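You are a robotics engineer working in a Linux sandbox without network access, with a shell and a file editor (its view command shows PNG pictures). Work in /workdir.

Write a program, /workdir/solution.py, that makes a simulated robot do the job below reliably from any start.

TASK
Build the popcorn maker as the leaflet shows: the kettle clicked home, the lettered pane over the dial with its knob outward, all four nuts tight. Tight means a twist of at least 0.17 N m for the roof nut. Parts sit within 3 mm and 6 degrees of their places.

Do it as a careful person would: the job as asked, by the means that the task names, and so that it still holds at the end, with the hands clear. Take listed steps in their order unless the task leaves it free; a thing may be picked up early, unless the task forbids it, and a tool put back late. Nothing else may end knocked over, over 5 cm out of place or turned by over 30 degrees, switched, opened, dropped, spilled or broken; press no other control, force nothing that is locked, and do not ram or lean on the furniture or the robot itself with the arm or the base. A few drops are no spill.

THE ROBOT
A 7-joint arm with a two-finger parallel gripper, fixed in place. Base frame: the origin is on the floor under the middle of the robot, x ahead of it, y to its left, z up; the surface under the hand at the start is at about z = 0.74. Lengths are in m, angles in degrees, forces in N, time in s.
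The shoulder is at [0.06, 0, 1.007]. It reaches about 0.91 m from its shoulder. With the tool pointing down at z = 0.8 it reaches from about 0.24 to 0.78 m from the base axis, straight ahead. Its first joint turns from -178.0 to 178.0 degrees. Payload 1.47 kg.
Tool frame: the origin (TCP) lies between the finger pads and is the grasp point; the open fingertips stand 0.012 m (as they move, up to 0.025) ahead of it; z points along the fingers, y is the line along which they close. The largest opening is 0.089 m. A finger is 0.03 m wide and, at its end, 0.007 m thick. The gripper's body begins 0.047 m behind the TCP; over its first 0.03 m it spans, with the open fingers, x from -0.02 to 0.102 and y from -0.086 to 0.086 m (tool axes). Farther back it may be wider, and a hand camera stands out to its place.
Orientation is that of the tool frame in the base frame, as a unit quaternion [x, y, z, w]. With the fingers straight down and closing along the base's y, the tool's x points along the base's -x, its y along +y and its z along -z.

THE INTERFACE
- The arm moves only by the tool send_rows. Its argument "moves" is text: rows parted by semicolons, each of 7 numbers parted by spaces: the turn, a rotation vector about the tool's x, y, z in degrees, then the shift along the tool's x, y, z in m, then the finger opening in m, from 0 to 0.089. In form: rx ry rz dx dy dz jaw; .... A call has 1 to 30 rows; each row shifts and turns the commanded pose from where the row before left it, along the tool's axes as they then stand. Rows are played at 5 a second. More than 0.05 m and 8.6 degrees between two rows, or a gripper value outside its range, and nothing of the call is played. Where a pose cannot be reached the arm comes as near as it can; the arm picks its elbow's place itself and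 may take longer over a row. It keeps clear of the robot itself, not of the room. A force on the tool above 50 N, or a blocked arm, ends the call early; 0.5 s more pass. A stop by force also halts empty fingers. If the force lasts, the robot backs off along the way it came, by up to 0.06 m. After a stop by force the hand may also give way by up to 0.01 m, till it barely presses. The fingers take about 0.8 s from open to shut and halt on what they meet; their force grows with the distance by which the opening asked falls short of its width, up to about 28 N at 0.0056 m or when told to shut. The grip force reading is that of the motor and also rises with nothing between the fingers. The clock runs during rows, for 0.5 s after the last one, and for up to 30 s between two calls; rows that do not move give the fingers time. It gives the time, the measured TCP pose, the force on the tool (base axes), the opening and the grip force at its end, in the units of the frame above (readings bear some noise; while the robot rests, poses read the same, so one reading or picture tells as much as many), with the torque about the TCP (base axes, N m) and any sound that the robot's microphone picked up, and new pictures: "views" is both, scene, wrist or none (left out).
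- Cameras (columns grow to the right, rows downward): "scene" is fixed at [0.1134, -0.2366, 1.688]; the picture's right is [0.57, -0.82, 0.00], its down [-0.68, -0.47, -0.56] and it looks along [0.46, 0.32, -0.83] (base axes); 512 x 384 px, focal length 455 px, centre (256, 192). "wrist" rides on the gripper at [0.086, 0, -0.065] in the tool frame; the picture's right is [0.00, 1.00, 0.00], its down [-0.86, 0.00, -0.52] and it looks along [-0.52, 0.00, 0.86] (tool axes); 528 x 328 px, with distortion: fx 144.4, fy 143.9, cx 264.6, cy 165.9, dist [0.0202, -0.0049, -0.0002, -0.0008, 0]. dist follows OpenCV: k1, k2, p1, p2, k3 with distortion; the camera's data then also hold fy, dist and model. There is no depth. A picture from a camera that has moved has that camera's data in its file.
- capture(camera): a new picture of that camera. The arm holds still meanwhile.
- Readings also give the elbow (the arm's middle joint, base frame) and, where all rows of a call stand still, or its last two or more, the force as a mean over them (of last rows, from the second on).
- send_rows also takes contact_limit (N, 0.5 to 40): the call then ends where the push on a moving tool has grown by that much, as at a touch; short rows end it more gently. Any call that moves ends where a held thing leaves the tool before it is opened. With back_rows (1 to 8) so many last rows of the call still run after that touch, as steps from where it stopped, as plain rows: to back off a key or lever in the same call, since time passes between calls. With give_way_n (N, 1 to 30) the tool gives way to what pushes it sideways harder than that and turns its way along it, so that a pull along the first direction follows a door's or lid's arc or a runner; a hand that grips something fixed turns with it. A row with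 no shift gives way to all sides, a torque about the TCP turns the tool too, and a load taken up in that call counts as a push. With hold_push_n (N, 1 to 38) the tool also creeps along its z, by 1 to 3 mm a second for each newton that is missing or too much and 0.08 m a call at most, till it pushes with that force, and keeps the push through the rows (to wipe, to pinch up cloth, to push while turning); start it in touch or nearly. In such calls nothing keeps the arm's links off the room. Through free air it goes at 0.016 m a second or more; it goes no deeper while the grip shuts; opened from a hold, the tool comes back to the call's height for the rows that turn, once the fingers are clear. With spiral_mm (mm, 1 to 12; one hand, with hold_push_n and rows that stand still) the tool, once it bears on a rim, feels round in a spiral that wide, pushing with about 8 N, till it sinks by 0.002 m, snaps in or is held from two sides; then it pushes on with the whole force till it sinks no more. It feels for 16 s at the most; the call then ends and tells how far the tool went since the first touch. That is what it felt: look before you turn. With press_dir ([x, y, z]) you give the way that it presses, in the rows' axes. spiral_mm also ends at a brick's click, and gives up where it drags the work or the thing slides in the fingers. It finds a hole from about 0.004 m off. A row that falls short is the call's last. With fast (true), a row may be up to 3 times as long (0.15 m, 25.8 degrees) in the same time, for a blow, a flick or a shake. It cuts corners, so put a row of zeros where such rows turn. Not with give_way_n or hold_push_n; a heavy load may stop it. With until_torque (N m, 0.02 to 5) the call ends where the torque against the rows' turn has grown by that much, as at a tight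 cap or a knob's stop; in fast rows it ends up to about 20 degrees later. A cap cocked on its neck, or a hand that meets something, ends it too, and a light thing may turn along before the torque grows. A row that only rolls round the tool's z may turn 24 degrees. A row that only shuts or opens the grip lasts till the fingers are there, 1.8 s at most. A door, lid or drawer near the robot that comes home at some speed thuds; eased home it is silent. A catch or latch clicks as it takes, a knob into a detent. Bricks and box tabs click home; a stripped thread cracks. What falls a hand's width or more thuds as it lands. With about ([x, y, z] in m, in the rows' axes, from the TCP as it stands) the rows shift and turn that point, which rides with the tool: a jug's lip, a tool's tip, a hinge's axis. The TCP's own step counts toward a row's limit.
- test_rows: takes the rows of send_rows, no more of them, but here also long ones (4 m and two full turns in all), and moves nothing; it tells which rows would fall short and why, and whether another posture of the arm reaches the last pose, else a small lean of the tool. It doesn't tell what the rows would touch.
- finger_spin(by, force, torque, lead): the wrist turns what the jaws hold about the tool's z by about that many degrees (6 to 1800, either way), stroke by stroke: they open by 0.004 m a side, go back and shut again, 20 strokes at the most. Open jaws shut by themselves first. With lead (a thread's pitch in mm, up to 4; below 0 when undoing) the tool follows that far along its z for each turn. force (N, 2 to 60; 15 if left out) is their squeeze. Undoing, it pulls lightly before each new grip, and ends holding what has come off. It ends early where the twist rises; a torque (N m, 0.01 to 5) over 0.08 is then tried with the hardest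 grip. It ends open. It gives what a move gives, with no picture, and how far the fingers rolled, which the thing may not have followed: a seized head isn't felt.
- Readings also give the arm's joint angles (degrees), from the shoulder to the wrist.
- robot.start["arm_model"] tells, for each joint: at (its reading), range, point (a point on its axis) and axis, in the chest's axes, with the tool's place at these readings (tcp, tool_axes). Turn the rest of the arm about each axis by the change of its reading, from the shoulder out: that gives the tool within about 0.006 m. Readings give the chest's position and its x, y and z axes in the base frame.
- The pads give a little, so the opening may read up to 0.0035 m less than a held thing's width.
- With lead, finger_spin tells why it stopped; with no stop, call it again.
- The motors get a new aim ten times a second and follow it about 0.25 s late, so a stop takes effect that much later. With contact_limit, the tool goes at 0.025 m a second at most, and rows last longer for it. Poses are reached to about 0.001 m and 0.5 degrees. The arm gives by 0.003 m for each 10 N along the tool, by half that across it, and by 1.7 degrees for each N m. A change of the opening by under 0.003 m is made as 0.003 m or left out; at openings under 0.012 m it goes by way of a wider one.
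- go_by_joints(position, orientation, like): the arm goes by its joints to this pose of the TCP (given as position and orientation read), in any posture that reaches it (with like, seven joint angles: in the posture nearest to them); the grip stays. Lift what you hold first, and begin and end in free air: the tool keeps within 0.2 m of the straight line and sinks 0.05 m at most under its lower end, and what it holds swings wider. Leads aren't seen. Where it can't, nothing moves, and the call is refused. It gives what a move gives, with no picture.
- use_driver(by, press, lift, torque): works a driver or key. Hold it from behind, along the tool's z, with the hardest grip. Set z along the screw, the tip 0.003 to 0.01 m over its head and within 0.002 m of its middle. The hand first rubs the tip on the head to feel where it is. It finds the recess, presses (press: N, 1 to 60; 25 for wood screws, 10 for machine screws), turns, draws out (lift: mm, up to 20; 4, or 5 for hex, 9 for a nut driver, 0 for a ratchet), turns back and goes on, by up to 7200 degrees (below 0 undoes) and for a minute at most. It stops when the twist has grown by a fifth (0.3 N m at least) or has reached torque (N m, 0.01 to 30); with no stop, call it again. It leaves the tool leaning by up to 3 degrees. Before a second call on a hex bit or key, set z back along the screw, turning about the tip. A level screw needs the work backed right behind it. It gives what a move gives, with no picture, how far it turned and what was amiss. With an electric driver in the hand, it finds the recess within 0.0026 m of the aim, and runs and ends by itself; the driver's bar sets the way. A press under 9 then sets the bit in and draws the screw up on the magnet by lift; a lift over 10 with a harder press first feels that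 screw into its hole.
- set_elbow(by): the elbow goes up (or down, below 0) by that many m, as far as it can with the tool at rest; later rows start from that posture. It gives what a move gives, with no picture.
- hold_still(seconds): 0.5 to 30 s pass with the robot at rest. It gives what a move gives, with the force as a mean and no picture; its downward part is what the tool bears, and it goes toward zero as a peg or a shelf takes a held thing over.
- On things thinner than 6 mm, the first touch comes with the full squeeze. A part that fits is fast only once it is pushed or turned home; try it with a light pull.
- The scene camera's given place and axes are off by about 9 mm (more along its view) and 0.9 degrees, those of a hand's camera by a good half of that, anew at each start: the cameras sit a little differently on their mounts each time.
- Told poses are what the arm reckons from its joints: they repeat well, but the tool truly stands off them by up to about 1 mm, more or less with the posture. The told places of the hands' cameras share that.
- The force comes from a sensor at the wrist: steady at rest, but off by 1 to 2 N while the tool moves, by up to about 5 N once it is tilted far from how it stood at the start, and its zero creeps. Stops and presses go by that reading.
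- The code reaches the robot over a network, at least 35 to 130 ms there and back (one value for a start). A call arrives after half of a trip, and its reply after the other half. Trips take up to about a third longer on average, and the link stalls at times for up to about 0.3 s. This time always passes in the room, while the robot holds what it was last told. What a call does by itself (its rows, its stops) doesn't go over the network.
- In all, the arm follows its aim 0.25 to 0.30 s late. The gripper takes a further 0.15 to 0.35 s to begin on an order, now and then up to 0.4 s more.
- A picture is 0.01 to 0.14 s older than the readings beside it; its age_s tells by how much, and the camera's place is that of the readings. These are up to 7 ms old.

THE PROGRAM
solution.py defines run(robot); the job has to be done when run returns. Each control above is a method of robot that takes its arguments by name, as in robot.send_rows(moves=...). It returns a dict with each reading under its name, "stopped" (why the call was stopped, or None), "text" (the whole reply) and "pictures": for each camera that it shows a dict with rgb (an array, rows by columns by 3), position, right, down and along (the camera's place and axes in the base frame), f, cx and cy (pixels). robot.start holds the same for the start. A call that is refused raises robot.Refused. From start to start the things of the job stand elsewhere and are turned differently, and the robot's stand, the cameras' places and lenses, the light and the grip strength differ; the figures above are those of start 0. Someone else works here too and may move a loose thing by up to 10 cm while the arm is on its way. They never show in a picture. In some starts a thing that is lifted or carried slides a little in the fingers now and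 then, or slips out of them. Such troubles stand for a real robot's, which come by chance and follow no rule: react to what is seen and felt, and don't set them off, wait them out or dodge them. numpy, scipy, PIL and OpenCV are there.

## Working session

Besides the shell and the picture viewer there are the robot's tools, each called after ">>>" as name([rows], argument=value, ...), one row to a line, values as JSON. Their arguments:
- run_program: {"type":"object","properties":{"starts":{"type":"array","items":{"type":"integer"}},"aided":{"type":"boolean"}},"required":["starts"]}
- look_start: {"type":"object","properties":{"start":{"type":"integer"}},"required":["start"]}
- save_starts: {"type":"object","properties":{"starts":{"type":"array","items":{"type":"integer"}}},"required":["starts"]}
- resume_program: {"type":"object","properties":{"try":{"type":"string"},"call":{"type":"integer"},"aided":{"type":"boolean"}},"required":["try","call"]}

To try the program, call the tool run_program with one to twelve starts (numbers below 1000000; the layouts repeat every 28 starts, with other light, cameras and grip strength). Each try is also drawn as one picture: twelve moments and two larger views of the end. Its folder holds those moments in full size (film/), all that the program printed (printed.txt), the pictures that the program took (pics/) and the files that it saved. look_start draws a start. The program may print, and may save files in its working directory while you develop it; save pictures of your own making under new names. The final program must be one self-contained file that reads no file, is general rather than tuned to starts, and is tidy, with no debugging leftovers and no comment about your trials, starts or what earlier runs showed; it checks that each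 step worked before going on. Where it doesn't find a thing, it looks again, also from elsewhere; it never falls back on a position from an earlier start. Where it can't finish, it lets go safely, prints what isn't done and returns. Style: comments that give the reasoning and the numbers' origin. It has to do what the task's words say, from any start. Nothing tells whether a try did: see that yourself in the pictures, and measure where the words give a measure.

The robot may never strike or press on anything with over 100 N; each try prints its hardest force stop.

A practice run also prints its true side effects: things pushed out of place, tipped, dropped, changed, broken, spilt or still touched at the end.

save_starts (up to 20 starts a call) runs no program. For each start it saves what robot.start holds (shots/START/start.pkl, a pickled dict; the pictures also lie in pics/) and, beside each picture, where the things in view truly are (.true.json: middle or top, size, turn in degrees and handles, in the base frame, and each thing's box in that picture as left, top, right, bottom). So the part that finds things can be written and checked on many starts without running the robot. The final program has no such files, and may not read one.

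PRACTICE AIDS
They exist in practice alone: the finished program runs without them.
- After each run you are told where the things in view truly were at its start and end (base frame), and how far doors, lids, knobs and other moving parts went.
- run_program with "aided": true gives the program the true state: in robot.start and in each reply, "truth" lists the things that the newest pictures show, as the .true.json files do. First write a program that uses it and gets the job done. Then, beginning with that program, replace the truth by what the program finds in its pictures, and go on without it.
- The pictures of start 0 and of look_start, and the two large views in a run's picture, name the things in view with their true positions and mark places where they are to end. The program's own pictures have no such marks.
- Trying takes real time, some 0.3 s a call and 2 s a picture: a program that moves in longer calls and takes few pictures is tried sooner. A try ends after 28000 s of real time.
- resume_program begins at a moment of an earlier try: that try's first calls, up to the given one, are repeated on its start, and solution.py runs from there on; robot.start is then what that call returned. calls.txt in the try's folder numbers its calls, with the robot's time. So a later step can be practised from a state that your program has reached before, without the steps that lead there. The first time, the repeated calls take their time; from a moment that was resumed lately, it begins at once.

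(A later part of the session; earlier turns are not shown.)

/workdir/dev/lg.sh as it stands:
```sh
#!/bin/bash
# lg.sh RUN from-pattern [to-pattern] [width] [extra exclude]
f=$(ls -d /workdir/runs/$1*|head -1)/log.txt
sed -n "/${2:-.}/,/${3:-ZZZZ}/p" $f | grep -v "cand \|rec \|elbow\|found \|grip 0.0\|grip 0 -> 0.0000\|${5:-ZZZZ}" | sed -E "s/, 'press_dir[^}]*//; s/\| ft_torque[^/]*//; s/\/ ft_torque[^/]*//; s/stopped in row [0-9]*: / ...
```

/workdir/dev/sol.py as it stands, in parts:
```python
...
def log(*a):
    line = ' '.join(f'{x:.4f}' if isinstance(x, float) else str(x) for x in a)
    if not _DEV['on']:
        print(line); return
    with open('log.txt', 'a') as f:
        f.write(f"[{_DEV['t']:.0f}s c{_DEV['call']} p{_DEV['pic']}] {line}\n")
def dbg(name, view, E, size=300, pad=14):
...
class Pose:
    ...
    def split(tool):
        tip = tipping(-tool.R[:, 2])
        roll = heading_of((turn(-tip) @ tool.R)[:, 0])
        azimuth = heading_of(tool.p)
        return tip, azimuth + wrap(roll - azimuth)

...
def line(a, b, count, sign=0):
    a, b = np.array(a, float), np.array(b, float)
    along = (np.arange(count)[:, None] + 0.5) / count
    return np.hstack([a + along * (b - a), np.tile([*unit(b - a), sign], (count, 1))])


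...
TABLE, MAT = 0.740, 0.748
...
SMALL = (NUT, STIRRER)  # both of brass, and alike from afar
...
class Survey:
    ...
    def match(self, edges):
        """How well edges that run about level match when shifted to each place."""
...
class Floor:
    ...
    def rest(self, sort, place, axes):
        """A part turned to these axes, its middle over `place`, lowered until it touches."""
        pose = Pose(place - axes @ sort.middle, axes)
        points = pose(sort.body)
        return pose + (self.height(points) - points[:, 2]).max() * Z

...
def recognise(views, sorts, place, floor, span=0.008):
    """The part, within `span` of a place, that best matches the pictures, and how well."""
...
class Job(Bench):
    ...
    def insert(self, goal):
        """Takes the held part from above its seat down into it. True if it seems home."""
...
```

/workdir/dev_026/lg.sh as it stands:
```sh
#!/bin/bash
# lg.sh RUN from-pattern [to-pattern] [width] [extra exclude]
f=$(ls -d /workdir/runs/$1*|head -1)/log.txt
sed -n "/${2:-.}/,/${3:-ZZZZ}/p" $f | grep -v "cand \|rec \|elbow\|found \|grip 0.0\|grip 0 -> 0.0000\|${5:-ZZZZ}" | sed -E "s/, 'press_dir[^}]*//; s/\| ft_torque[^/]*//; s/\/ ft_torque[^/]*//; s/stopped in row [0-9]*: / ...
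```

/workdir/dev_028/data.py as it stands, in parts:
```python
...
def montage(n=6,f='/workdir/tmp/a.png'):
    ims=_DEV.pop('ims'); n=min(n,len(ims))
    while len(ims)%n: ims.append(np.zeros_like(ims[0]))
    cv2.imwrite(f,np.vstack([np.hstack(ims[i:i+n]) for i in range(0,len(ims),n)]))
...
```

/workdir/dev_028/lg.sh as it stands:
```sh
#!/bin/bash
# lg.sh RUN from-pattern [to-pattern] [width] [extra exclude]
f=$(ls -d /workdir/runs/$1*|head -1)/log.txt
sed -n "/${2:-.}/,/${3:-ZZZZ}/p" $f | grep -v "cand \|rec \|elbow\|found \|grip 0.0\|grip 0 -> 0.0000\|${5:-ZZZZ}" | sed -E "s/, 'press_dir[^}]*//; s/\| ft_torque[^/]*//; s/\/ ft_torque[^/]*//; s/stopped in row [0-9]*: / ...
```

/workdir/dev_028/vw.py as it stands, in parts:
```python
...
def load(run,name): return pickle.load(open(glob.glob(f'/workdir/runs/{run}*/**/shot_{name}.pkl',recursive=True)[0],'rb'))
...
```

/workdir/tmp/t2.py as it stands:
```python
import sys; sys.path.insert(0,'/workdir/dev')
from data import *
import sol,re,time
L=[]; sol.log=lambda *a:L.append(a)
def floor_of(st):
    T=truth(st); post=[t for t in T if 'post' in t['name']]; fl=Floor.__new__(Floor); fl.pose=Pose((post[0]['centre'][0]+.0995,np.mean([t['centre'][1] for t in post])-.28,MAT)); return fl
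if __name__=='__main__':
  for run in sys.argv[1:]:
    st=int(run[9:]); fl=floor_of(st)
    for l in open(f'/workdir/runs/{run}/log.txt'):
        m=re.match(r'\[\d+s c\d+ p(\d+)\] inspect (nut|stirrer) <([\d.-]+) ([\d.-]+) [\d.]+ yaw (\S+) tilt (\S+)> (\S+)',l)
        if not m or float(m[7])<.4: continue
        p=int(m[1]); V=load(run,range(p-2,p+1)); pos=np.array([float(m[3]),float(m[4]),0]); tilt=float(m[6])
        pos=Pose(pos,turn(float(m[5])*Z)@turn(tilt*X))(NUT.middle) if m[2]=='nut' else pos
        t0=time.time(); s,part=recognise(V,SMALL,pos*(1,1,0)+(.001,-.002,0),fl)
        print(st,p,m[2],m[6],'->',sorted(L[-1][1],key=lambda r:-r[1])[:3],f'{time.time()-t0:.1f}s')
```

View /workdir/tmp/a.png

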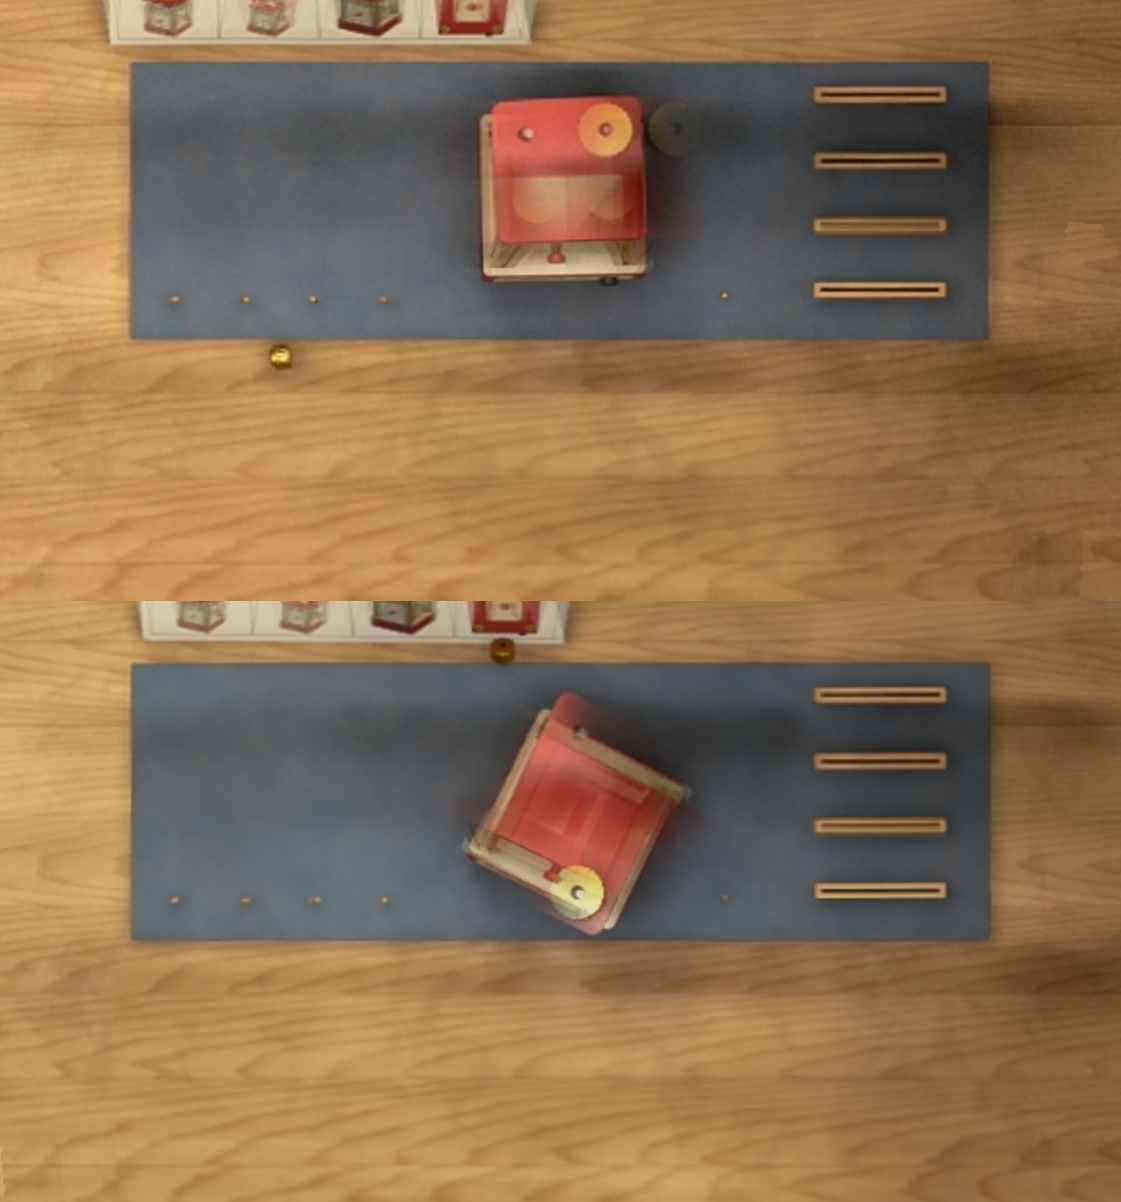

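```bash
cd /workdir; python3 - <<'E'
import glob,re,numpy as np
R=[]
for f in sorted(glob.glob('runs/02[5-79]_*/log.txt')):
    L=open(f).read().split('\n'); z=None; T={}; part=None; rest=[]; last=None; tight=[]
    for l in L:
        m=re.search(r'\] cal <\S+ \S+ (\S+)',l)
        if m: z=float(m[1])
        m=re.search(r'plan ([a-z ]+) <',l)
        if m: part=m[1]
        m=re.search(r'touch (\S+)',l)
        if m and '  touch' in l: T.setdefault(part,[]).append(float(m[1]))
        m=re.search(r'nut rests (\S+)',l)
        if m: last=float(m[1])
        if 'finger_spin' in l and last is not None:
            if 'nothing' not in l: rest.append(last)
            last=None
    if z and rest:
        g=lambda k:np.median(T.get(k,[np.nan]))
        R.append([(z-.798)*1e3,g('catcher'),g('kettle'),g('lid'),g('post'),g('side pane'),g('roof'),g('nut'),np.median(rest),int(f[14:17])])
R=np.array(sorted(R)); np.set_printoptions(precision=1,suppress=True,linewidth=150); print('dz catch kettle lid post pane roof nut rest'); print(R); print(np.nanmean(R,0),np.nanstd(R,0))
print('rest+dz/2..',np.polyfit(R[:,0],R[:,8],1), np.std(R[:,8]+R[:,0]), np.nanstd(R[:,8]-R[:,7]))
E
```

```text
dz catch kettle lid post pane roof nut rest
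[[ -1.8  -0.2   1.2  -0.1  -0.2  -0.4  -0.1  -0.2   7.  223. ]
 [ -0.7   0.5   2.    0.9   0.7   0.5   0.   -0.1   5.9 218. ]
 [ -0.6  -0.7   1.1  -0.2  -0.5  -0.5  -0.4  -0.5   6.2 112. ]
 [ -0.6   0.3   1.8   0.6   0.3   0.3   0.5   0.5   6.5 209. ]
 [ -0.3   0.3   2.    0.5   0.3   0.3   0.2   0.3   6.3 141. ]
 [ -0.2  -0.2   1.2   0.1  -0.2  -0.1  -0.2  -0.2   6.1 210. ]
 [ -0.2   0.    1.8   0.3   0.2   0.1   0.1   0.2   6.3 161. ]
 [ -0.2   0.2   1.9   0.5   0.2   0.3   0.2   0.2   7.1 199. ]
 [ -0.2   0.5   1.8   0.7   0.6   0.5   0.5   0.6   6.6 206. ]
 [ -0.1  -0.2   1.3   0.2  -0.2  -0.3  -0.3  -0.1   6.2 136. ]
 [ -0.1   0.    1.5   0.    0.    0.1  -0.1   0.1   6.  153. ]
 [ -0.1   0.2   1.7   0.6   0.2   0.1   0.4   0.3   6.2 165. ]
 [  0.    0.    1.4   0.2  -0.1   0.1   0.    0.    6.4 157. ]
 [  0.    0.2   1.6   0.3   0.    0.    0.1   0.2   6.2 124. ]
 [  0.1  -0.4   1.4   0.1  -0.1  -0.1  -0.2  -0.1   5.8 156. ]
 [  0.2  -0.5   0.8  -0.7  -0.7  -0.7  -0.7  -0.6   5.7 215. ]
 [  0.2  -0.5   1.2  -0.2  -0.2  -0.3  -0.1  -0.2   6.  160. ]
 [  0.2  -0.3   1.2   0.   -0.2  -0.2  -0.4  -0.1   5.9 214. ]
 [  0.2  -0.2   1.3   0.   -0.1  -0.3   0.    0.1   6.  146. ]
 [  0.2   0.1   1.5   0.1  -0.1  -0.1   0.3  -0.1   6.  138. ]
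 [  0.3  -0.1   1.1  -0.1  -0.4  -0.4  -0.4  -0.4   5.9 115. ]
 [  0.4  -0.3   1.2  -0.2  -0.3  -0.3  -0.4  -0.2   5.8 151. ]
 [  0.4   0.1   1.5   0.    0.    0.    0.1   0.2   5.9 204. ]
 [  0.4   0.1   1.6   0.1   0.1  -0.1   0.2   0.1   6.  202. ]
 [  0.7  -0.3   1.3  -0.1  -0.3  -0.4  -0.2  -0.3   5.4 118. ]
 [  0.7  -0.1   1.6   0.1   0.1   0.1   0.    0.2   5.7 121. ]
 [  0.8  -0.2   1.3  -0.1  -0.2  -0.2  -0.2  -0.1   5.4 117. ]
 [  1.   -1.    0.4  -0.8  -1.   -1.2  -1.2  -1.1   5.1 114. ]
 [  1.7  -0.6   0.7  -0.7  -0.6  -0.7  -0.7  -0.8   4.8 163. ]
 [  1.9  -1.2   0.1  -1.3  -1.4  -1.3  -1.4  -1.3   4.2 203. ]]
[  0.1  -0.1   1.4   0.   -0.1  -0.2  -0.1  -0.1   6.  165. ] [ 0.7  0.4  0.4  0.5  0.4  0.4  0.4  0.4  0.6 37.1]
rest+dz/2.. [-0.7  6.1] 0.3186821823279865 0.3829563363564515
```

```bash
cd /workdir; python3 - <<'E'
import glob,re,numpy as np
out=[]
for f in sorted(glob.glob('runs/02[5-79]_*/log.txt')):
    L=open(f).read().split('\n')
    for i,l in enumerate(L):
        if 'nut rests' in l and 'contact_limit' in L[i-1]:
            F=np.array(re.search(r'F \[([^]]*)\]',L[i-1])[1].split(),float)
            g=[x for x in L[:i] if 'grip 0 ->' in x][-1]; F0=np.array(re.search(r'\[([^]]*)\]$',g)[1].split(),float)
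            nxt=[x for x in L[i+1:i+5] if 'finger_spin' in x or 'hold_push' in x]
            d=F-F0
            if abs(d).max()>1.6: print(f[5:17],l.split()[-1][:4],np.round(d,1),re.search(r'rows (\d+)',L[i-1])[1],[('spin '+('LOST' if 'nothing' in x else 'ok')) if 'finger_spin' in x else 'feel '+re.search(r'off (\[[^]]*\])',x)[1]+re.search(r' F (\[[^]]*\])',x)[1] for x in nxt[:2]])
            out.append(d)
print(len(out))
E
```

```text
026_start115 5.80 [ 2.7 -3.1 -0.2] 7 ['spin ok', 'spin ok']
026_start115 6.30 [-2.3 -1.4 -1.1] 7 ['spin ok', 'spin ok']
026_start124 6.20 [-2.8  0.1  1.2] 7 ['spin ok', 'spin ok']
026_start124 5.90 [-0.9 -0.5 -3.2] 7 ['spin ok', 'spin ok']
027_start141 6.30 [-2.1  1.9  0.7] 7 ['spin ok', 'spin ok']
027_start151 6.20 [ 2.2 -0.1 -3. ] 7 ['spin ok', 'spin ok']
027_start157 6.30 [-0.6 -1.8  0. ] 7 ['spin ok', 'spin ok']
029_start199 6.70 [ 2.3  2.4 -2.3] 7 ['feel [-2.2  0.   0.6][ 1.5 -0.1 -1.4]', 'spin ok']
029_start203 4.30 [ 0.1 -0.7 -3.3] 7 ['spin LOST', 'spin ok']
029_start204 5.80 [ 1.   2.2 -3. ] 7 ['spin ok', 'spin ok']
029_start210 6.50 [-0.2  2.6  0.1] 7 ['spin ok', 'spin ok']
029_start214 6.00 [ 1.6  0.4 -3.5] 7 ['spin LOST', 'spin LOST']
029_start223 7.80 [ 2.4  1.2 -0.5] 7 ['feel [-0.2 -0.9 -0.2][4. 0. 1.]']
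029_start223 7.70 [-0.6  2.6 -1.7] 7 ['feel [-0.1 -0.1  0. ][-0.2  1.   1.5]']
122
```

```bash
cd /workdir; bash dev/lg.sh 029_start223 "draw" "=== done 0" 170 "settle\|go_by_j\|grip 0" | head -30; grep -n "found nut" runs/029_start223/log.txt | cut -c1-110 | head -12; echo; bash dev/lg.sh 029_start209 "draw" "=== done 0" 170 "settle\|go_by_j\|grip 0" | head -30;  bash dev/lg.sh 029_start209 "left the tool" "=== done 7" 170 "settle\|go_by_j\|grip 0\|pane <" | head -12; bash dev/lg.sh 029_start202 "draw" "=== done 0" 170 "settle\|go_by_j\|grip 0" | head -40
```

```text
[45s c29] draw 0.04 .0094 .0469
[95s c37] inspect nut <.4718 .0807 .7524 yaw -94.6 tilt 90.0> 0.57 [ 1.9 -2.8 3.4]
[95s c37] plan nut <.4718 .0807 .7524 yaw -94.6 tilt 90.0> inf None
[95s c37] plan nut <.4718 .0807 .7524 yaw -94.6 tilt 90.0> 0.06 (<.4608 .0816 .7693 yaw -4.6 tilt 180.0>, <.3804 .288 .7693 yaw 97.3 tilt 180.0>)
[102s c39] pregrasp nut 0.72 [0.5 1. 0. ]
[118s c49] held nut like 0.73 0.73 d [-0.3 -0.1 -0.3] -0.2 
[121s c51] rows 9 cl3 off [-0.4 0.4 10.2] <0.38 .288 .7709 yaw 97.3 tilt 179.9> F [ 0.1 -0.3 1.1] | CONTACT
[138s c60] inspect stirrer <.5042 .1488 .748 yaw 56.0 tilt 0.0> 0.58 [ 1.4 -1.2 0. ]
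[138s c60] draw 0.04 .0094 .0469
[138s c60] plan base <.6673 .0396 .7962 yaw 178.8 tilt 0.0> .0000 (<.6673 .0396 .8281 yaw -1.2 tilt 180.0>, <.6274 .037 .8281 yaw -1.2 tilt 180.0>)
[145s c62] pregrasp base 0.9 [-0.1 -0.6 0. ]
[174s c84] base <.6266 .0369 .7962 yaw 179.0 tilt 0.0> q 0.85 [-0.7 -0.1 0. ] .1400
[174s c84] === done 0 catcher
101:[45s c29 p14] found nut <0.4283 -0.0306 0.7400 yaw -0.0 tilt 0.0> 0.6000
102:[45s c29 p14] found nut <0.4383 0.2038 0.7400 yaw -0.0 tilt 0.0> 0.5200
103:[45s c29 p14] found nut <0.5226 -0.1798 0.7511 yaw 15.7 tilt 36.5> 0.4800
104:[45s c29 p14] found nut <0.4611 0.0843 0.7580 yaw -0.0 tilt 180.0> 0.4600
515:[1310s c730 p137] found nut <0.4371 0.2037 0.7580 yaw -0.0 tilt 180.0> 0.5000
516:[1310s c730 p137] found nut <0.4338 -0.0273 0.7400 yaw 0.0 tilt 0.0> 0.4700
517:[1310s c730 p137] found nut <0.4114 -0.3464 0.7427 yaw 63.3 tilt 33.1> 0.4600
518:[1310s c730 p137] found nut <0.3814 0.2914 0.7580 yaw 0.0 tilt 180.0> 0.4200

[44s c29] draw 0.04 .0097 .0473
[89s c36] inspect nut <.4481 -.1017 0.74 yaw 0.0 tilt 0.0> 0.78 [-0.4 0.2 0. ]
[109s c44] inspect nut <.4414 .1266 0.74 yaw 0.0 tilt 0.0> 0.72 [0.2 0.7 0. ]
[123s c51] inspect stirrer <.5269 -.0961 .748 yaw 105.6 tilt 0.0> 0.64 [-0.6 0.2 0. ]
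[142s c61] inspect stirrer <.4827 .2269 .7465 yaw -90.3 tilt 90.0> 0.09 [ 8.7 5.3 -2.5]
[142s c61] MISHAP the nut is no longer where it was
[171s c83] pane <.5987 -.2792 .748 yaw 90.0 tilt 2.2> [0.49, 0.0] [0. 0.]
[171s c83] pane <.7303 -.2791 .748 yaw 90.7 tilt 2.8> [0.0, 0.0] [0. 0.]
[171s c83] pane <.6645 -.2781 .748 yaw 90.0 tilt 1.6> [0.0, 0.21] [0.21 0. ]
[171s c83] pane <.5335 -.2792 .748 yaw 90.0 tilt 1.4> [0.0, 0.23] [0.2 0. ]
[171s c83] draw 0.04 .0097 .0473
[215s c90] inspect nut <.448 -.1018 0.74 yaw -0.0 tilt 0.0> 0.79 [-0.5 -0.2 0. ]
[236s c98] inspect nut <.4414 .1267 0.74 yaw 0.0 tilt 0.0> 0.71 [0.4 0.2 0. ]
[250s c105] inspect stirrer <.5269 -.0959 .748 yaw 105.4 tilt 0.0> 0.65 [-0.3 -0.9 0. ]
[250s c105] draw 0.04 .0097 .0473
[250s c105] plan base <.6678 0.04 .7974 yaw -179.8 tilt 0.0> .0000 (<.6678 0.04 .8293 yaw 0.2 tilt 180.0>, <.6279 .0374 .8293 yaw 0.2 tilt 180.0>)
[256s c107] pregrasp base 0.9 [-0.1 -0.2 0. ]
[279s c126] base <.6279 .0371 .7974 yaw -179.6 tilt 0.0> q 0.96 [ 0. -0.3 0. ] .1200
[279s c126] === done 0 catcher
[637s c342] rows 15 {} off [-50.3 91.6 5.9] <.639 .0644 1.0827 yaw 0.7 tilt 167.9> F [ 0. -0.2 -0.4] | the held thing left the tool
[637s c342] MISHAP a part slipped out of the fingers
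[651s c352] inspect post <.4611 .3228 .758 yaw 60.6 tilt 90.0> 0.11 [ -8. 7.6 -52. ]
[713s c378] inspect post <.6034 .1355 .748 yaw 1.2 tilt 0.0> 0.75 [0.4 0.5 0. ]
[713s c378] plan post <.6034 .1355 .748 yaw 1.2 tilt 0.0> 2.18 (<.6033 .1386 .8747 yaw -88.8 tilt 168.0>, <.689 -.0272 .9201 yaw 0.6 tilt 168.0>)
[716s c380] pregrasp post 0.63 [-0.2 -0.5 0. ]
[729s c388] held post like 0.78 0.79 d [-0.1 0. -0.9] 0.5 
[729s c388] base <.6269 .0367 .7974 yaw -179.5 tilt 0.0> q 0.94 [ 0.5 -0.5 0. ] -.1000
[737s c395] above 132.3 side [ 0.7 -0.1]
[738s c396] rows 30 cl5 off [ -0.1 0.1 112. ] <.6891 -.0276 1.0455 yaw 0.5 tilt 167.6> F [ 0.6 -0.5 -0.6] | CONTACT
[738s c396] above 124.6 side [0.9 0.1]
[740s c397] rows 30 cl5 off [ 0.1 -0.2 119.7] <.6892 -.0278 1.0455 yaw 0.5 tilt 167.7> F [ 0.5 -0.3 0.3] | CONTACT
[43s c29] draw 0.04 .006 .0436
[91s c39] inspect nut <.4417 -.0773 0.74 yaw 0.0 tilt 0.0> 0.74 [-0.1 0.3 0. ]
[108s c46] inspect nut <.4848 .0567 .748 yaw 0.0 tilt 0.0> 0.63 [-0.6 0.4 0. ]
[108s c46] plan nut <.4848 .0567 .748 yaw 0.0 tilt 0.0> 0.35 (<.4848 .0567 .7789 yaw 90.0 tilt 180.0>, <.4201 .3299 .7709 yaw 45.0 tilt 180.0>)
[119s c49] pregrasp nut 0.68 [ 0.2 -0.9 0. ]
[131s c57] held nut like 0.78 0.81 d [0. 0.2 0.5] 3.6 
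[134s c59] rows 9 cl3 off [ 0.3 0.1 10.3] <.4205 .3302 .7715 yaw 45.2 tilt 179.8> F [0.1 0. 1. ] | CONTACT
[153s c68] inspect nut <.4676 -.0255 .7524 yaw -90.8 tilt 90.0> 0.53 [2.3 0.6 3.4]
[153s c68] plan nut <.4676 -.0255 .7524 yaw -90.8 tilt 90.0> inf None
[153s c68] plan nut <.4676 -.0255 .7524 yaw -90.8 tilt 90.0> 0.93 (<.4566 -.0254 .7693 yaw -0.8 tilt 180.0>, <.3999 -.248 .7693 yaw -92.0 tilt 180.0>)
[160s c70] pregrasp nut 0.72 [ 0.1 -0.5 0. ]
[174s c79] held nut like 0.7 0.68 d [ 0. -0.4 -0.2] -.0000 
[177s c81] rows 9 cl3 off [ 0. 0.4 10.3] <0.4 -.2479 .7699 yaw -91.9 tilt 179.5> F [0.2 0. 1. ] | CONTACT
[196s c90] inspect nut <.4728 -.1687 .7524 yaw -89.8 tilt 90.0> 0.55 [2.7 0.3 3.4]
[196s c90] plan nut <.4728 -.1687 .7524 yaw -89.8 tilt 90.0> inf None
[196s c90] plan nut <.4728 -.1687 .7524 yaw -89.8 tilt 90.0> 0.07 (<.4618 -.1688 .7693 yaw 0.2 tilt 180.0>, <.4204 -.408 .7693 yaw -104.3 tilt 180.0>)
[205s c92] pregrasp nut 0.69 [ 0.1 -0.5 0. ]
[218s c100] held nut like 0.65 0.66 d [ 0.2 -0. 0.4] -0.1 
[221s c102] rows 9 cl3 off [ 0.1 0.2 10.1] <.4206 -.4077 .7691 yaw -104.1 tilt 179.9> F [0.5 0. 0.7] | CONTACT
[224s c104] draw 0.04 .006 .0436
[224s c104] plan base <.6679 -.0598 .7984 yaw 179.9 tilt 0.0> .0000 (<.6679 -.0598 .8303 yaw -0.1 tilt 180.0>, <.6281 -.0559 .8303 yaw -0.1 tilt 180.0>)
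[229s c106] pregrasp base 0.89 [-0.5 0.1 0. ]
[252s c124] base <.6279 -.0567 .7984 yaw 180.0 tilt 0.0> q 0.98 [-0.2 -0.8 0. ] .1100
[252s c124] === done 0 catcher
```

```bash
cd /workdir; cat > tmp/v4.py <<'E'
import sys; sys.path.insert(0,'/workdir/dev'); sys.path.insert(0,'/workdir/tmp')
from t2 import *
run='029_start223'
def pn(run,pat,k=0):
    return [int(re.match(r'\[\d+s c\d+ p(\d+)\]',l)[1]) for l in open(f'/workdir/runs/{run}/log.txt') if re.search(pat,l)][k]
a=pn(run,'inspect nut <0.3783'); b=pn(run,'inspect nut <0.3790'); fl=floor_of(223)
for v in load(run,range(a-2,a+1)): dbg('a',v,line((.38,.289,TABLE),(.38,.289,TABLE+.02),1),size=300,pad=25)
V=load(run,range(b-2,b+1))
for v in V: dbg('b',v,line((.379,.4106,TABLE),(.379,.4106,TABLE+.02),1),size=300,pad=25)
montage(3)
recognise(V,SMALL,np.array([.379,.4106,0]),fl); print(L[-1])
E
python3 tmp/v4.py
```

```text
('   rec', [('nut', 0.69, 180, 0), ('nut', 0.67, 0, 0), ('nut', 0.59, 29, -30), ('nut', 0.58, 32, 61), ('nut', 0.51, 90, 59), ('nut', 0.52, 90, 75)])
```

View /workdir/tmp/a.png

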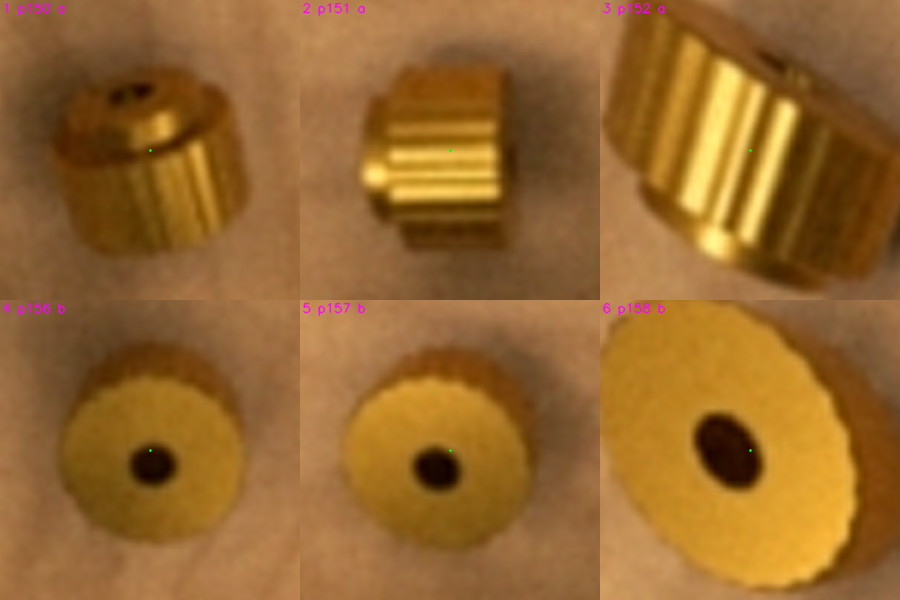

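```bash
cd /workdir && wc -l dev/p*.py && cat dev/p1_head.py dev/p2_arm.py
```

```text
   132 dev/p1_head.py
   185 dev/p2_arm.py
   258 dev/p3_vision.py
   249 dev/p4_parts.py
   288 dev/p5_find.py
   303 dev/p6_hand.py
   208 dev/p7_look.py
   475 dev/p8_job.py
  2098 total
"""Builds the popcorn maker in the order of its leaflet.

The hand camera is calibrated on the maker's base. Every part is then found, measured by
fitting its known edges to close pictures, gripped, measured again in the fingers, felt into
its place, and checked there.

Lengths are in m, angles in degrees, forces in N. The sizes of the parts and of the hand were
measured in calibrated pictures; the other figures of the robot come from its description.
"""
import functools
import itertools

import cv2
import numpy as np
from scipy import ndimage
from scipy.spatial.transform import Rotation

#<dev
import json as _json, os as _os, time as _time
cv2.setNumThreads(1)
np.set_printoptions(precision=4, suppress=True, linewidth=200)
_DEV = {'t': 0.0, 'n': 0, 'pic': 0, 'call': 0, 'on': True}
_KEYS = {'time','position','orientation','ft_force','ft_torque','finger_gap','gripper_force','joint angles','elbow','chest position','chest axes','stopped','text','pictures','truth','taken','mean force',"joints allow a turn about the tool's z of"}
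def log(*a):
    line = ' '.join(f'{x:.4f}' if isinstance(x, float) else str(x) for x in a)
    if not _DEV['on']:
        print(line); return
    with open('log.txt', 'a') as f:
        f.write(f"[{_DEV['t']:.0f}s c{_DEV['call']} p{_DEV['pic']}] {line}\n")
def dbg(name, view, E, size=300, pad=14):
    if len(E) == 0 or _DEV.get('nodbg'): return
    uv = view.project(E[:, :3]); lo, hi = uv.min(0) - pad, uv.max(0) + pad
    c = (lo + hi) / 2; s = size / min(500, (hi - lo).max())
    M = np.array([[s, 0, size / 2 - s * c[0]], [0, s, size / 2 - s * c[1]]])
    im = cv2.warpAffine(np.ascontiguousarray(view.rgb[..., ::-1]).astype(np.uint8), M, (size, size), flags=cv2.INTER_CUBIC)
    for p in uv @ M[:, :2].T + M[:, 2]:
        if abs(p).max() < 2000: cv2.circle(im, (int(p[0] * 8), int(p[1] * 8)), 6, (0, 255, 0), -1, cv2.LINE_AA, 3)
    _DEV['n'] += 1
    cv2.putText(im, f"{_DEV['n']} p{getattr(view,'number',0)} {name}", (2, 12), 0, 0.42, (255, 0, 255), 1, cv2.LINE_AA)
    if _DEV['on']: cv2.imwrite(f"dbg_{_DEV['n']:03d}.jpg", im)
    else: _DEV.setdefault('ims', []).append(im)
#>dev

# ---------------------------------------------------------------------------- geometry

X, Y, Z = np.eye(3)
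DOWN = np.diag([1.0, -1.0, -1.0])  # fingers down, the camera on the side away from the robot


class Failed(Exception):
    """A step did not work."""


def turn(vector):
    """The rotation matrix of a rotation vector in degrees."""
    return cv2.Rodrigues(np.radians(np.asarray(vector, float)))[0]


def rotvec(matrix):
    return Rotation.from_matrix(matrix).as_rotvec(degrees=True)


def unit(vector):
    return vector / max(np.linalg.norm(vector), 1e-12)


def level(heading):
    """The level unit vector that points along a heading."""
    return np.array([np.cos(np.radians(heading)), np.sin(np.radians(heading)), 0.0])


def heading_of(vector):
    return np.degrees(np.arctan2(vector[1], vector[0]))


def wrap(angle, period=360.0):
    return (angle + period / 2) % period - period / 2


def tipping(axis):
    """The shortest rotation, as a vector, that takes the vertical to this axis."""
    return unit(np.cross(Z, axis)) * np.degrees(np.arccos(np.clip(axis[2], -1, 1)))


def flat_distance(a, b):
    return np.linalg.norm((np.asarray(a) - b)[..., :2], axis=-1)


class Pose:
    """A position p and a rotation matrix R; a @ b chains two poses."""

    def __init__(self, p=(0, 0, 0), R=None):
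        self.p = np.array(p, float)
        self.R = np.eye(3) if R is None else R

    def __matmul__(self, other):
        return Pose(self(other.p), self.R @ other.R)

    def __call__(self, points):
        return np.asarray(points, float) @ self.R.T + self.p

    def __add__(self, shift):
        return Pose(self.p + shift, self.R)

    def inverse(self):
        return Pose(-self.p @ self.R, self.R.T)

    def at_height(self, z):
        return self + (z - self.p[2]) * Z

    @property
    def yaw(self):
        return heading_of(self.R[:, 0])

    @property
    def tilt(self):
        return np.degrees(np.arccos(np.clip(self.R[2, 2], -1, 1)))
    #<dev
    def __repr__(self):
        return f'<{self.p[0]:.4f} {self.p[1]:.4f} {self.p[2]:.4f} yaw {self.yaw:.1f} tilt {self.tilt:.1f}>'
    #>dev


def upright(p, yaw=0.0):
    return Pose(p, turn(yaw * Z))


def hand_axes(heading, lean=0.0):
    """Tool axes with the camera toward `heading`; a lean above 0 swings the fingers that way."""
    return turn(heading * Z) @ turn(-lean * Y) @ DOWN


# ---------------------------------------------------------------------------- the arm

SHOULDER = np.array([0.06, 0.0, 1.007])
CAMERA = Pose((0.086, 0.0, -0.065), turn(-31.15 * Y) @ turn(90 * Z))  # in the tool frame
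OPEN = 0.089


def tip_length(gap):
    """How far the fingertips stand ahead of the TCP: they swing on links 0.055 m long."""
    return np.sqrt(0.055 ** 2 - (gap / 2 - 0.009) ** 2) - 0.030


def hand_boxes(gap):
    """Boxes round the hand and wrist in the tool frame, as [box, low or high corner, axis]."""
    tip, half = tip_length(gap), gap / 2
    boxes = [((-0.021, -0.048, -0.077), (0.021, 0.048, -0.047)),  # front of the body
             ((-0.037, -0.050, -0.150), (0.037, 0.050, -0.077)),  # body
             ((-0.048, -0.048, -0.270), (0.048, 0.048, -0.150)),  # wrist
             ((0.069, -0.015, -0.095), (0.103, 0.015, -0.049)),   # camera
             ((0.030, -0.005, -0.125), (0.075, 0.005, -0.075)),   # its stalk
             ((-0.062, -0.018, -0.125), (-0.025, 0.018, -0.081))]  # housing opposite it
    finger = [((-0.015, half, tip - 0.026), (0.015, half + 0.007, tip)),
              ((-0.005, half, tip - 0.026), (0.005, half + 0.014, tip - 0.007)),  # rib on its back
              ((-0.016, half, tip - 0.060), (0.016, half + 0.016, tip - 0.026)),
              ((-0.016, half / 2, -0.060), (0.016, half + 0.032, tip - 0.046)),
              ((-0.012, 0.030, -0.095), (0.012, 0.058 + 0.32 * gap, -0.045))]
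    boxes += finger + [((a[0], -b[1], a[2]), (b[0], -a[1], b[2])) for a, b in finger]
    return np.array(boxes)


def corners(box):
    return np.array(list(itertools.product(*np.transpose(box))))


def wrist_state(tool):
    """With the elbow on top: the spare reach at a tool pose, and the last two joints' angles.

    From the arm's model: upper arm 0.298 m, forearm 0.351 m with its axis 12.75 degrees below
    that line, and the wrist's centre 0.247 m behind the TCP and 0.076 m aside.
    """
    along = tool.R[:, 2]
    flange = tool.p - SHOULDER - 0.247 * along
    forearm = unit(flange)
    for _ in range(3):
        aside = unit(forearm - (forearm @ along) * along)
        wrist = flange - 0.076 * aside
        length = np.linalg.norm(wrist)
        bend = np.arccos(min(1, (length ** 2 + 0.351 ** 2 - 0.298 ** 2) / (2 * length * 0.351)))
        pitch = np.arcsin(wrist[2] / length) - bend - np.radians(12.75)
        forearm = np.cos(pitch) * unit(wrist * (1, 1, 0)) + np.sin(pitch) * Z
    return (0.649 - length, np.degrees(np.arccos(np.clip(forearm @ along, -1, 1))),
            np.degrees(np.arctan2(-aside @ tool.R[:, 1], aside @ tool.R[:, 0])))


def reachable(tool):
    """Neither stretched nor folded flat, the wrist bent, and clear of its stops at 175."""
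    spare, bend, roll = wrist_state(tool)
    folded = bend < 15 or tool.R[:, 2] @ level(heading_of(tool.p)) > 0.3 and spare > 0.36
    return 0.008 < spare < 0.48 and abs(roll) < 150 and not folded


def between(a, b, step, turn_step=8.0):
    """Poses on a straight line from a to b; the hand never rolls through its joint's stop."""
    def split(tool):
        tip = tipping(-tool.R[:, 2])
        roll = heading_of((turn(-tip) @ tool.R)[:, 0])
        azimuth = heading_of(tool.p)
        return tip, azimuth + wrap(roll - azimuth)

    (tip_a, roll_a), (tip_b, roll_b) = split(a), split(b)
    angle = np.hypot(np.linalg.norm(tip_b - tip_a), roll_b - roll_a) * 1.05
    count = max(1, int(np.ceil(max(np.linalg.norm(b.p - a.p) / step, angle / turn_step))))
    return [Pose(a.p + s * (b.p - a.p),
                 turn(tip_a + s * (tip_b - tip_a)) @ hand_axes(roll_a + s * (roll_b - roll_a)))
            for s in np.arange(1, count + 1) / count]


class Arm:
    """Moves the tool by poses in the base frame.

    Rows add to the robot's own aim, which it does not report. `aim` is our reckoning of it.
    """

    def __init__(self, robot):
        self.robot = robot
        self.jaw = min(OPEN, robot.start["finger_gap"])
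        self.loaded = False  # whether the fingers are meant to be holding something
        self.sounds = []
        self._read(robot.start)
        self._resync()

    def _read(self, reply):
        self.reply = reply
        self.tool = Pose(reply["position"], Rotation.from_quat(reply["orientation"]).as_matrix())
        self.gap = reply["finger_gap"]
        self.force = np.array(reply["ft_force"])
        self.stopped = reply["stopped"]
        self.sounds.append(str(reply.get("heard")))
        _DEV['t'] = reply['time']  #dev

    def _resync(self):
        self.aim, self.arrivals = self.tool, 1

    def call(self, name, **arguments):
        """Calls a control that leaves the robot's aim where the tool ends."""
        _DEV['call'] += 1  #dev
        self._read(getattr(self.robot, name)(**arguments))
        log(name, {k: v for k, v in arguments.items() if k != 'moves'}, self.tool, 'gap', self.gap, 'F', self.force, '|', self.stopped and self.stopped[:90], '|', ' / '.join(l for l in self.reply['text'].split('\n') if l.split(':')[0] not in ('time', 'position', 'orientation', 'ft_force', 'finger_gap', 'gripper_force', 'joint angles', 'elbow', 'chest position', 'chest axes', 'stopped') and not l.startswith(('joints allow','stopped in'))))  #dev
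        self._resync()
        return self.reply

    def play(self, poses, **options):
        """Sends one row for each pose. True if all of them were played."""
        for first in range(0, len(poses), 30):
            rows = []
            for pose in poses[first:first + 30]:
                move = self.aim.inverse() @ pose
                rows.append(" ".join(f"{v:.5f}" for v in (*rotvec(move.R), *move.p, self.jaw)))
                self.aim = pose
            _DEV['call'] += 1  #dev
            self._read(self.robot.send_rows(moves="; ".join(rows), **options))
            if 'hold_push_n' in options or 'give_way_n' in options or self.stopped or set(self.reply) - _KEYS: log('  rows', len(rows), options, 'off', np.round((self.tool.p - self.aim.p) * 1e3, 1), self.tool, 'gap', self.gap, 'F', self.force, '|', self.stopped and self.stopped[:90], '|', ' / '.join(l for l in self.reply['text'].split('\n') if l.split(':')[0] not in ('time', 'position', 'orientation', 'ft_force', 'finger_gap', 'gripper_force', 'joint angles', 'elbow', 'chest position', 'chest axes', 'stopped') and not l.startswith(('joints allow','stopped in'))))  #dev
            if self.stopped or "hold_push_n" in options or "give_way_n" in options:
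                self._resync()
            if self.stopped:
                if self.loaded and "left the tool" in self.stopped:
                    raise Failed("a part slipped out of the fingers")
                return False
        return True

    def push(self, target, step=0.002, **options):
        """A straight move that may meet something. True if it was not stopped."""
        return self.play(between(self.aim, target, step), **options)

    def go(self, *targets, step=0.045, rest=0):
        """Straight moves through free air, checked at the end."""
        for _ in range(3):
            poses = []
            for target in targets:
                poses += between(poses[-1] if poses else self.aim, target, step)
            if not self.play(poses + poses[-1:] * rest):
                if "left the tool" in self.stopped:
                    continue  # empty fingers have only come off something that they touched
                raise Failed(f"a move was stopped: {self.stopped}")
            miss = self.tool.p - self.aim.p
            twist = rotvec(self.tool.R @ self.aim.R.T)
            if np.linalg.norm(miss) < 0.004 and np.linalg.norm(twist) < 1.5:
                # The joints move in steps of about 1.5 mm at the tool, so each arrival is a
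                # noisy reading of the robot's aim: average them.
                self.arrivals = min(self.arrivals + 1, 8)
                self.aim = Pose(self.aim.p + miss / self.arrivals,
                                turn(twist / self.arrivals) @ self.aim.R)
                return
            log('  missed', targets[-1], miss, twist, self.reply['joint angles'])  #dev
            self._resync()
            targets = targets[-1:]
        raise Failed("the arm does not reach a pose")

    def settle(self, target, tolerance=0.0003, point=(0, 0, 0), tries=6):
        """Goes to a pose until a point that rides with the tool is sideways within tolerance.

        A slightly different height puts the joints on other steps, and so gives a new chance.
        """
        nudge = np.zeros(3)
        for attempt in range(tries):
            self.go(target + nudge, step=0.015)
            miss = (self.tool(point) - target(point)) * (1, 1, 0)
            if np.linalg.norm(miss) < tolerance * (1 + attempt / 6):
                break
            nudge = 0.5 * nudge * (1, 1, 0) - 0.6 * miss + 0.0007 * ((attempt + 1) % 3) * Z
        log('  settle', attempt, np.round(miss * 1e3, 2))  #dev

    def grip(self, opening):
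        self.jaw = opening
        self.play([self.aim] * 3)
        log('  grip', opening, '->', self.gap, self.reply['gripper_force'], self.force)  #dev

    def untwist(self, tool):
        """Goes to a pose high in free air, in the plain posture with the elbow on top."""
        _, bend, roll = wrist_state(tool)
        like = [heading_of(tool.p - SHOULDER), -10, 0, 120, 0, bend, roll]
        self.call("go_by_joints", position=tool.p.tolist(),
                  orientation=Rotation.from_matrix(tool.R).as_quat().tolist(),
                  like=[float(angle) for angle in like])
```

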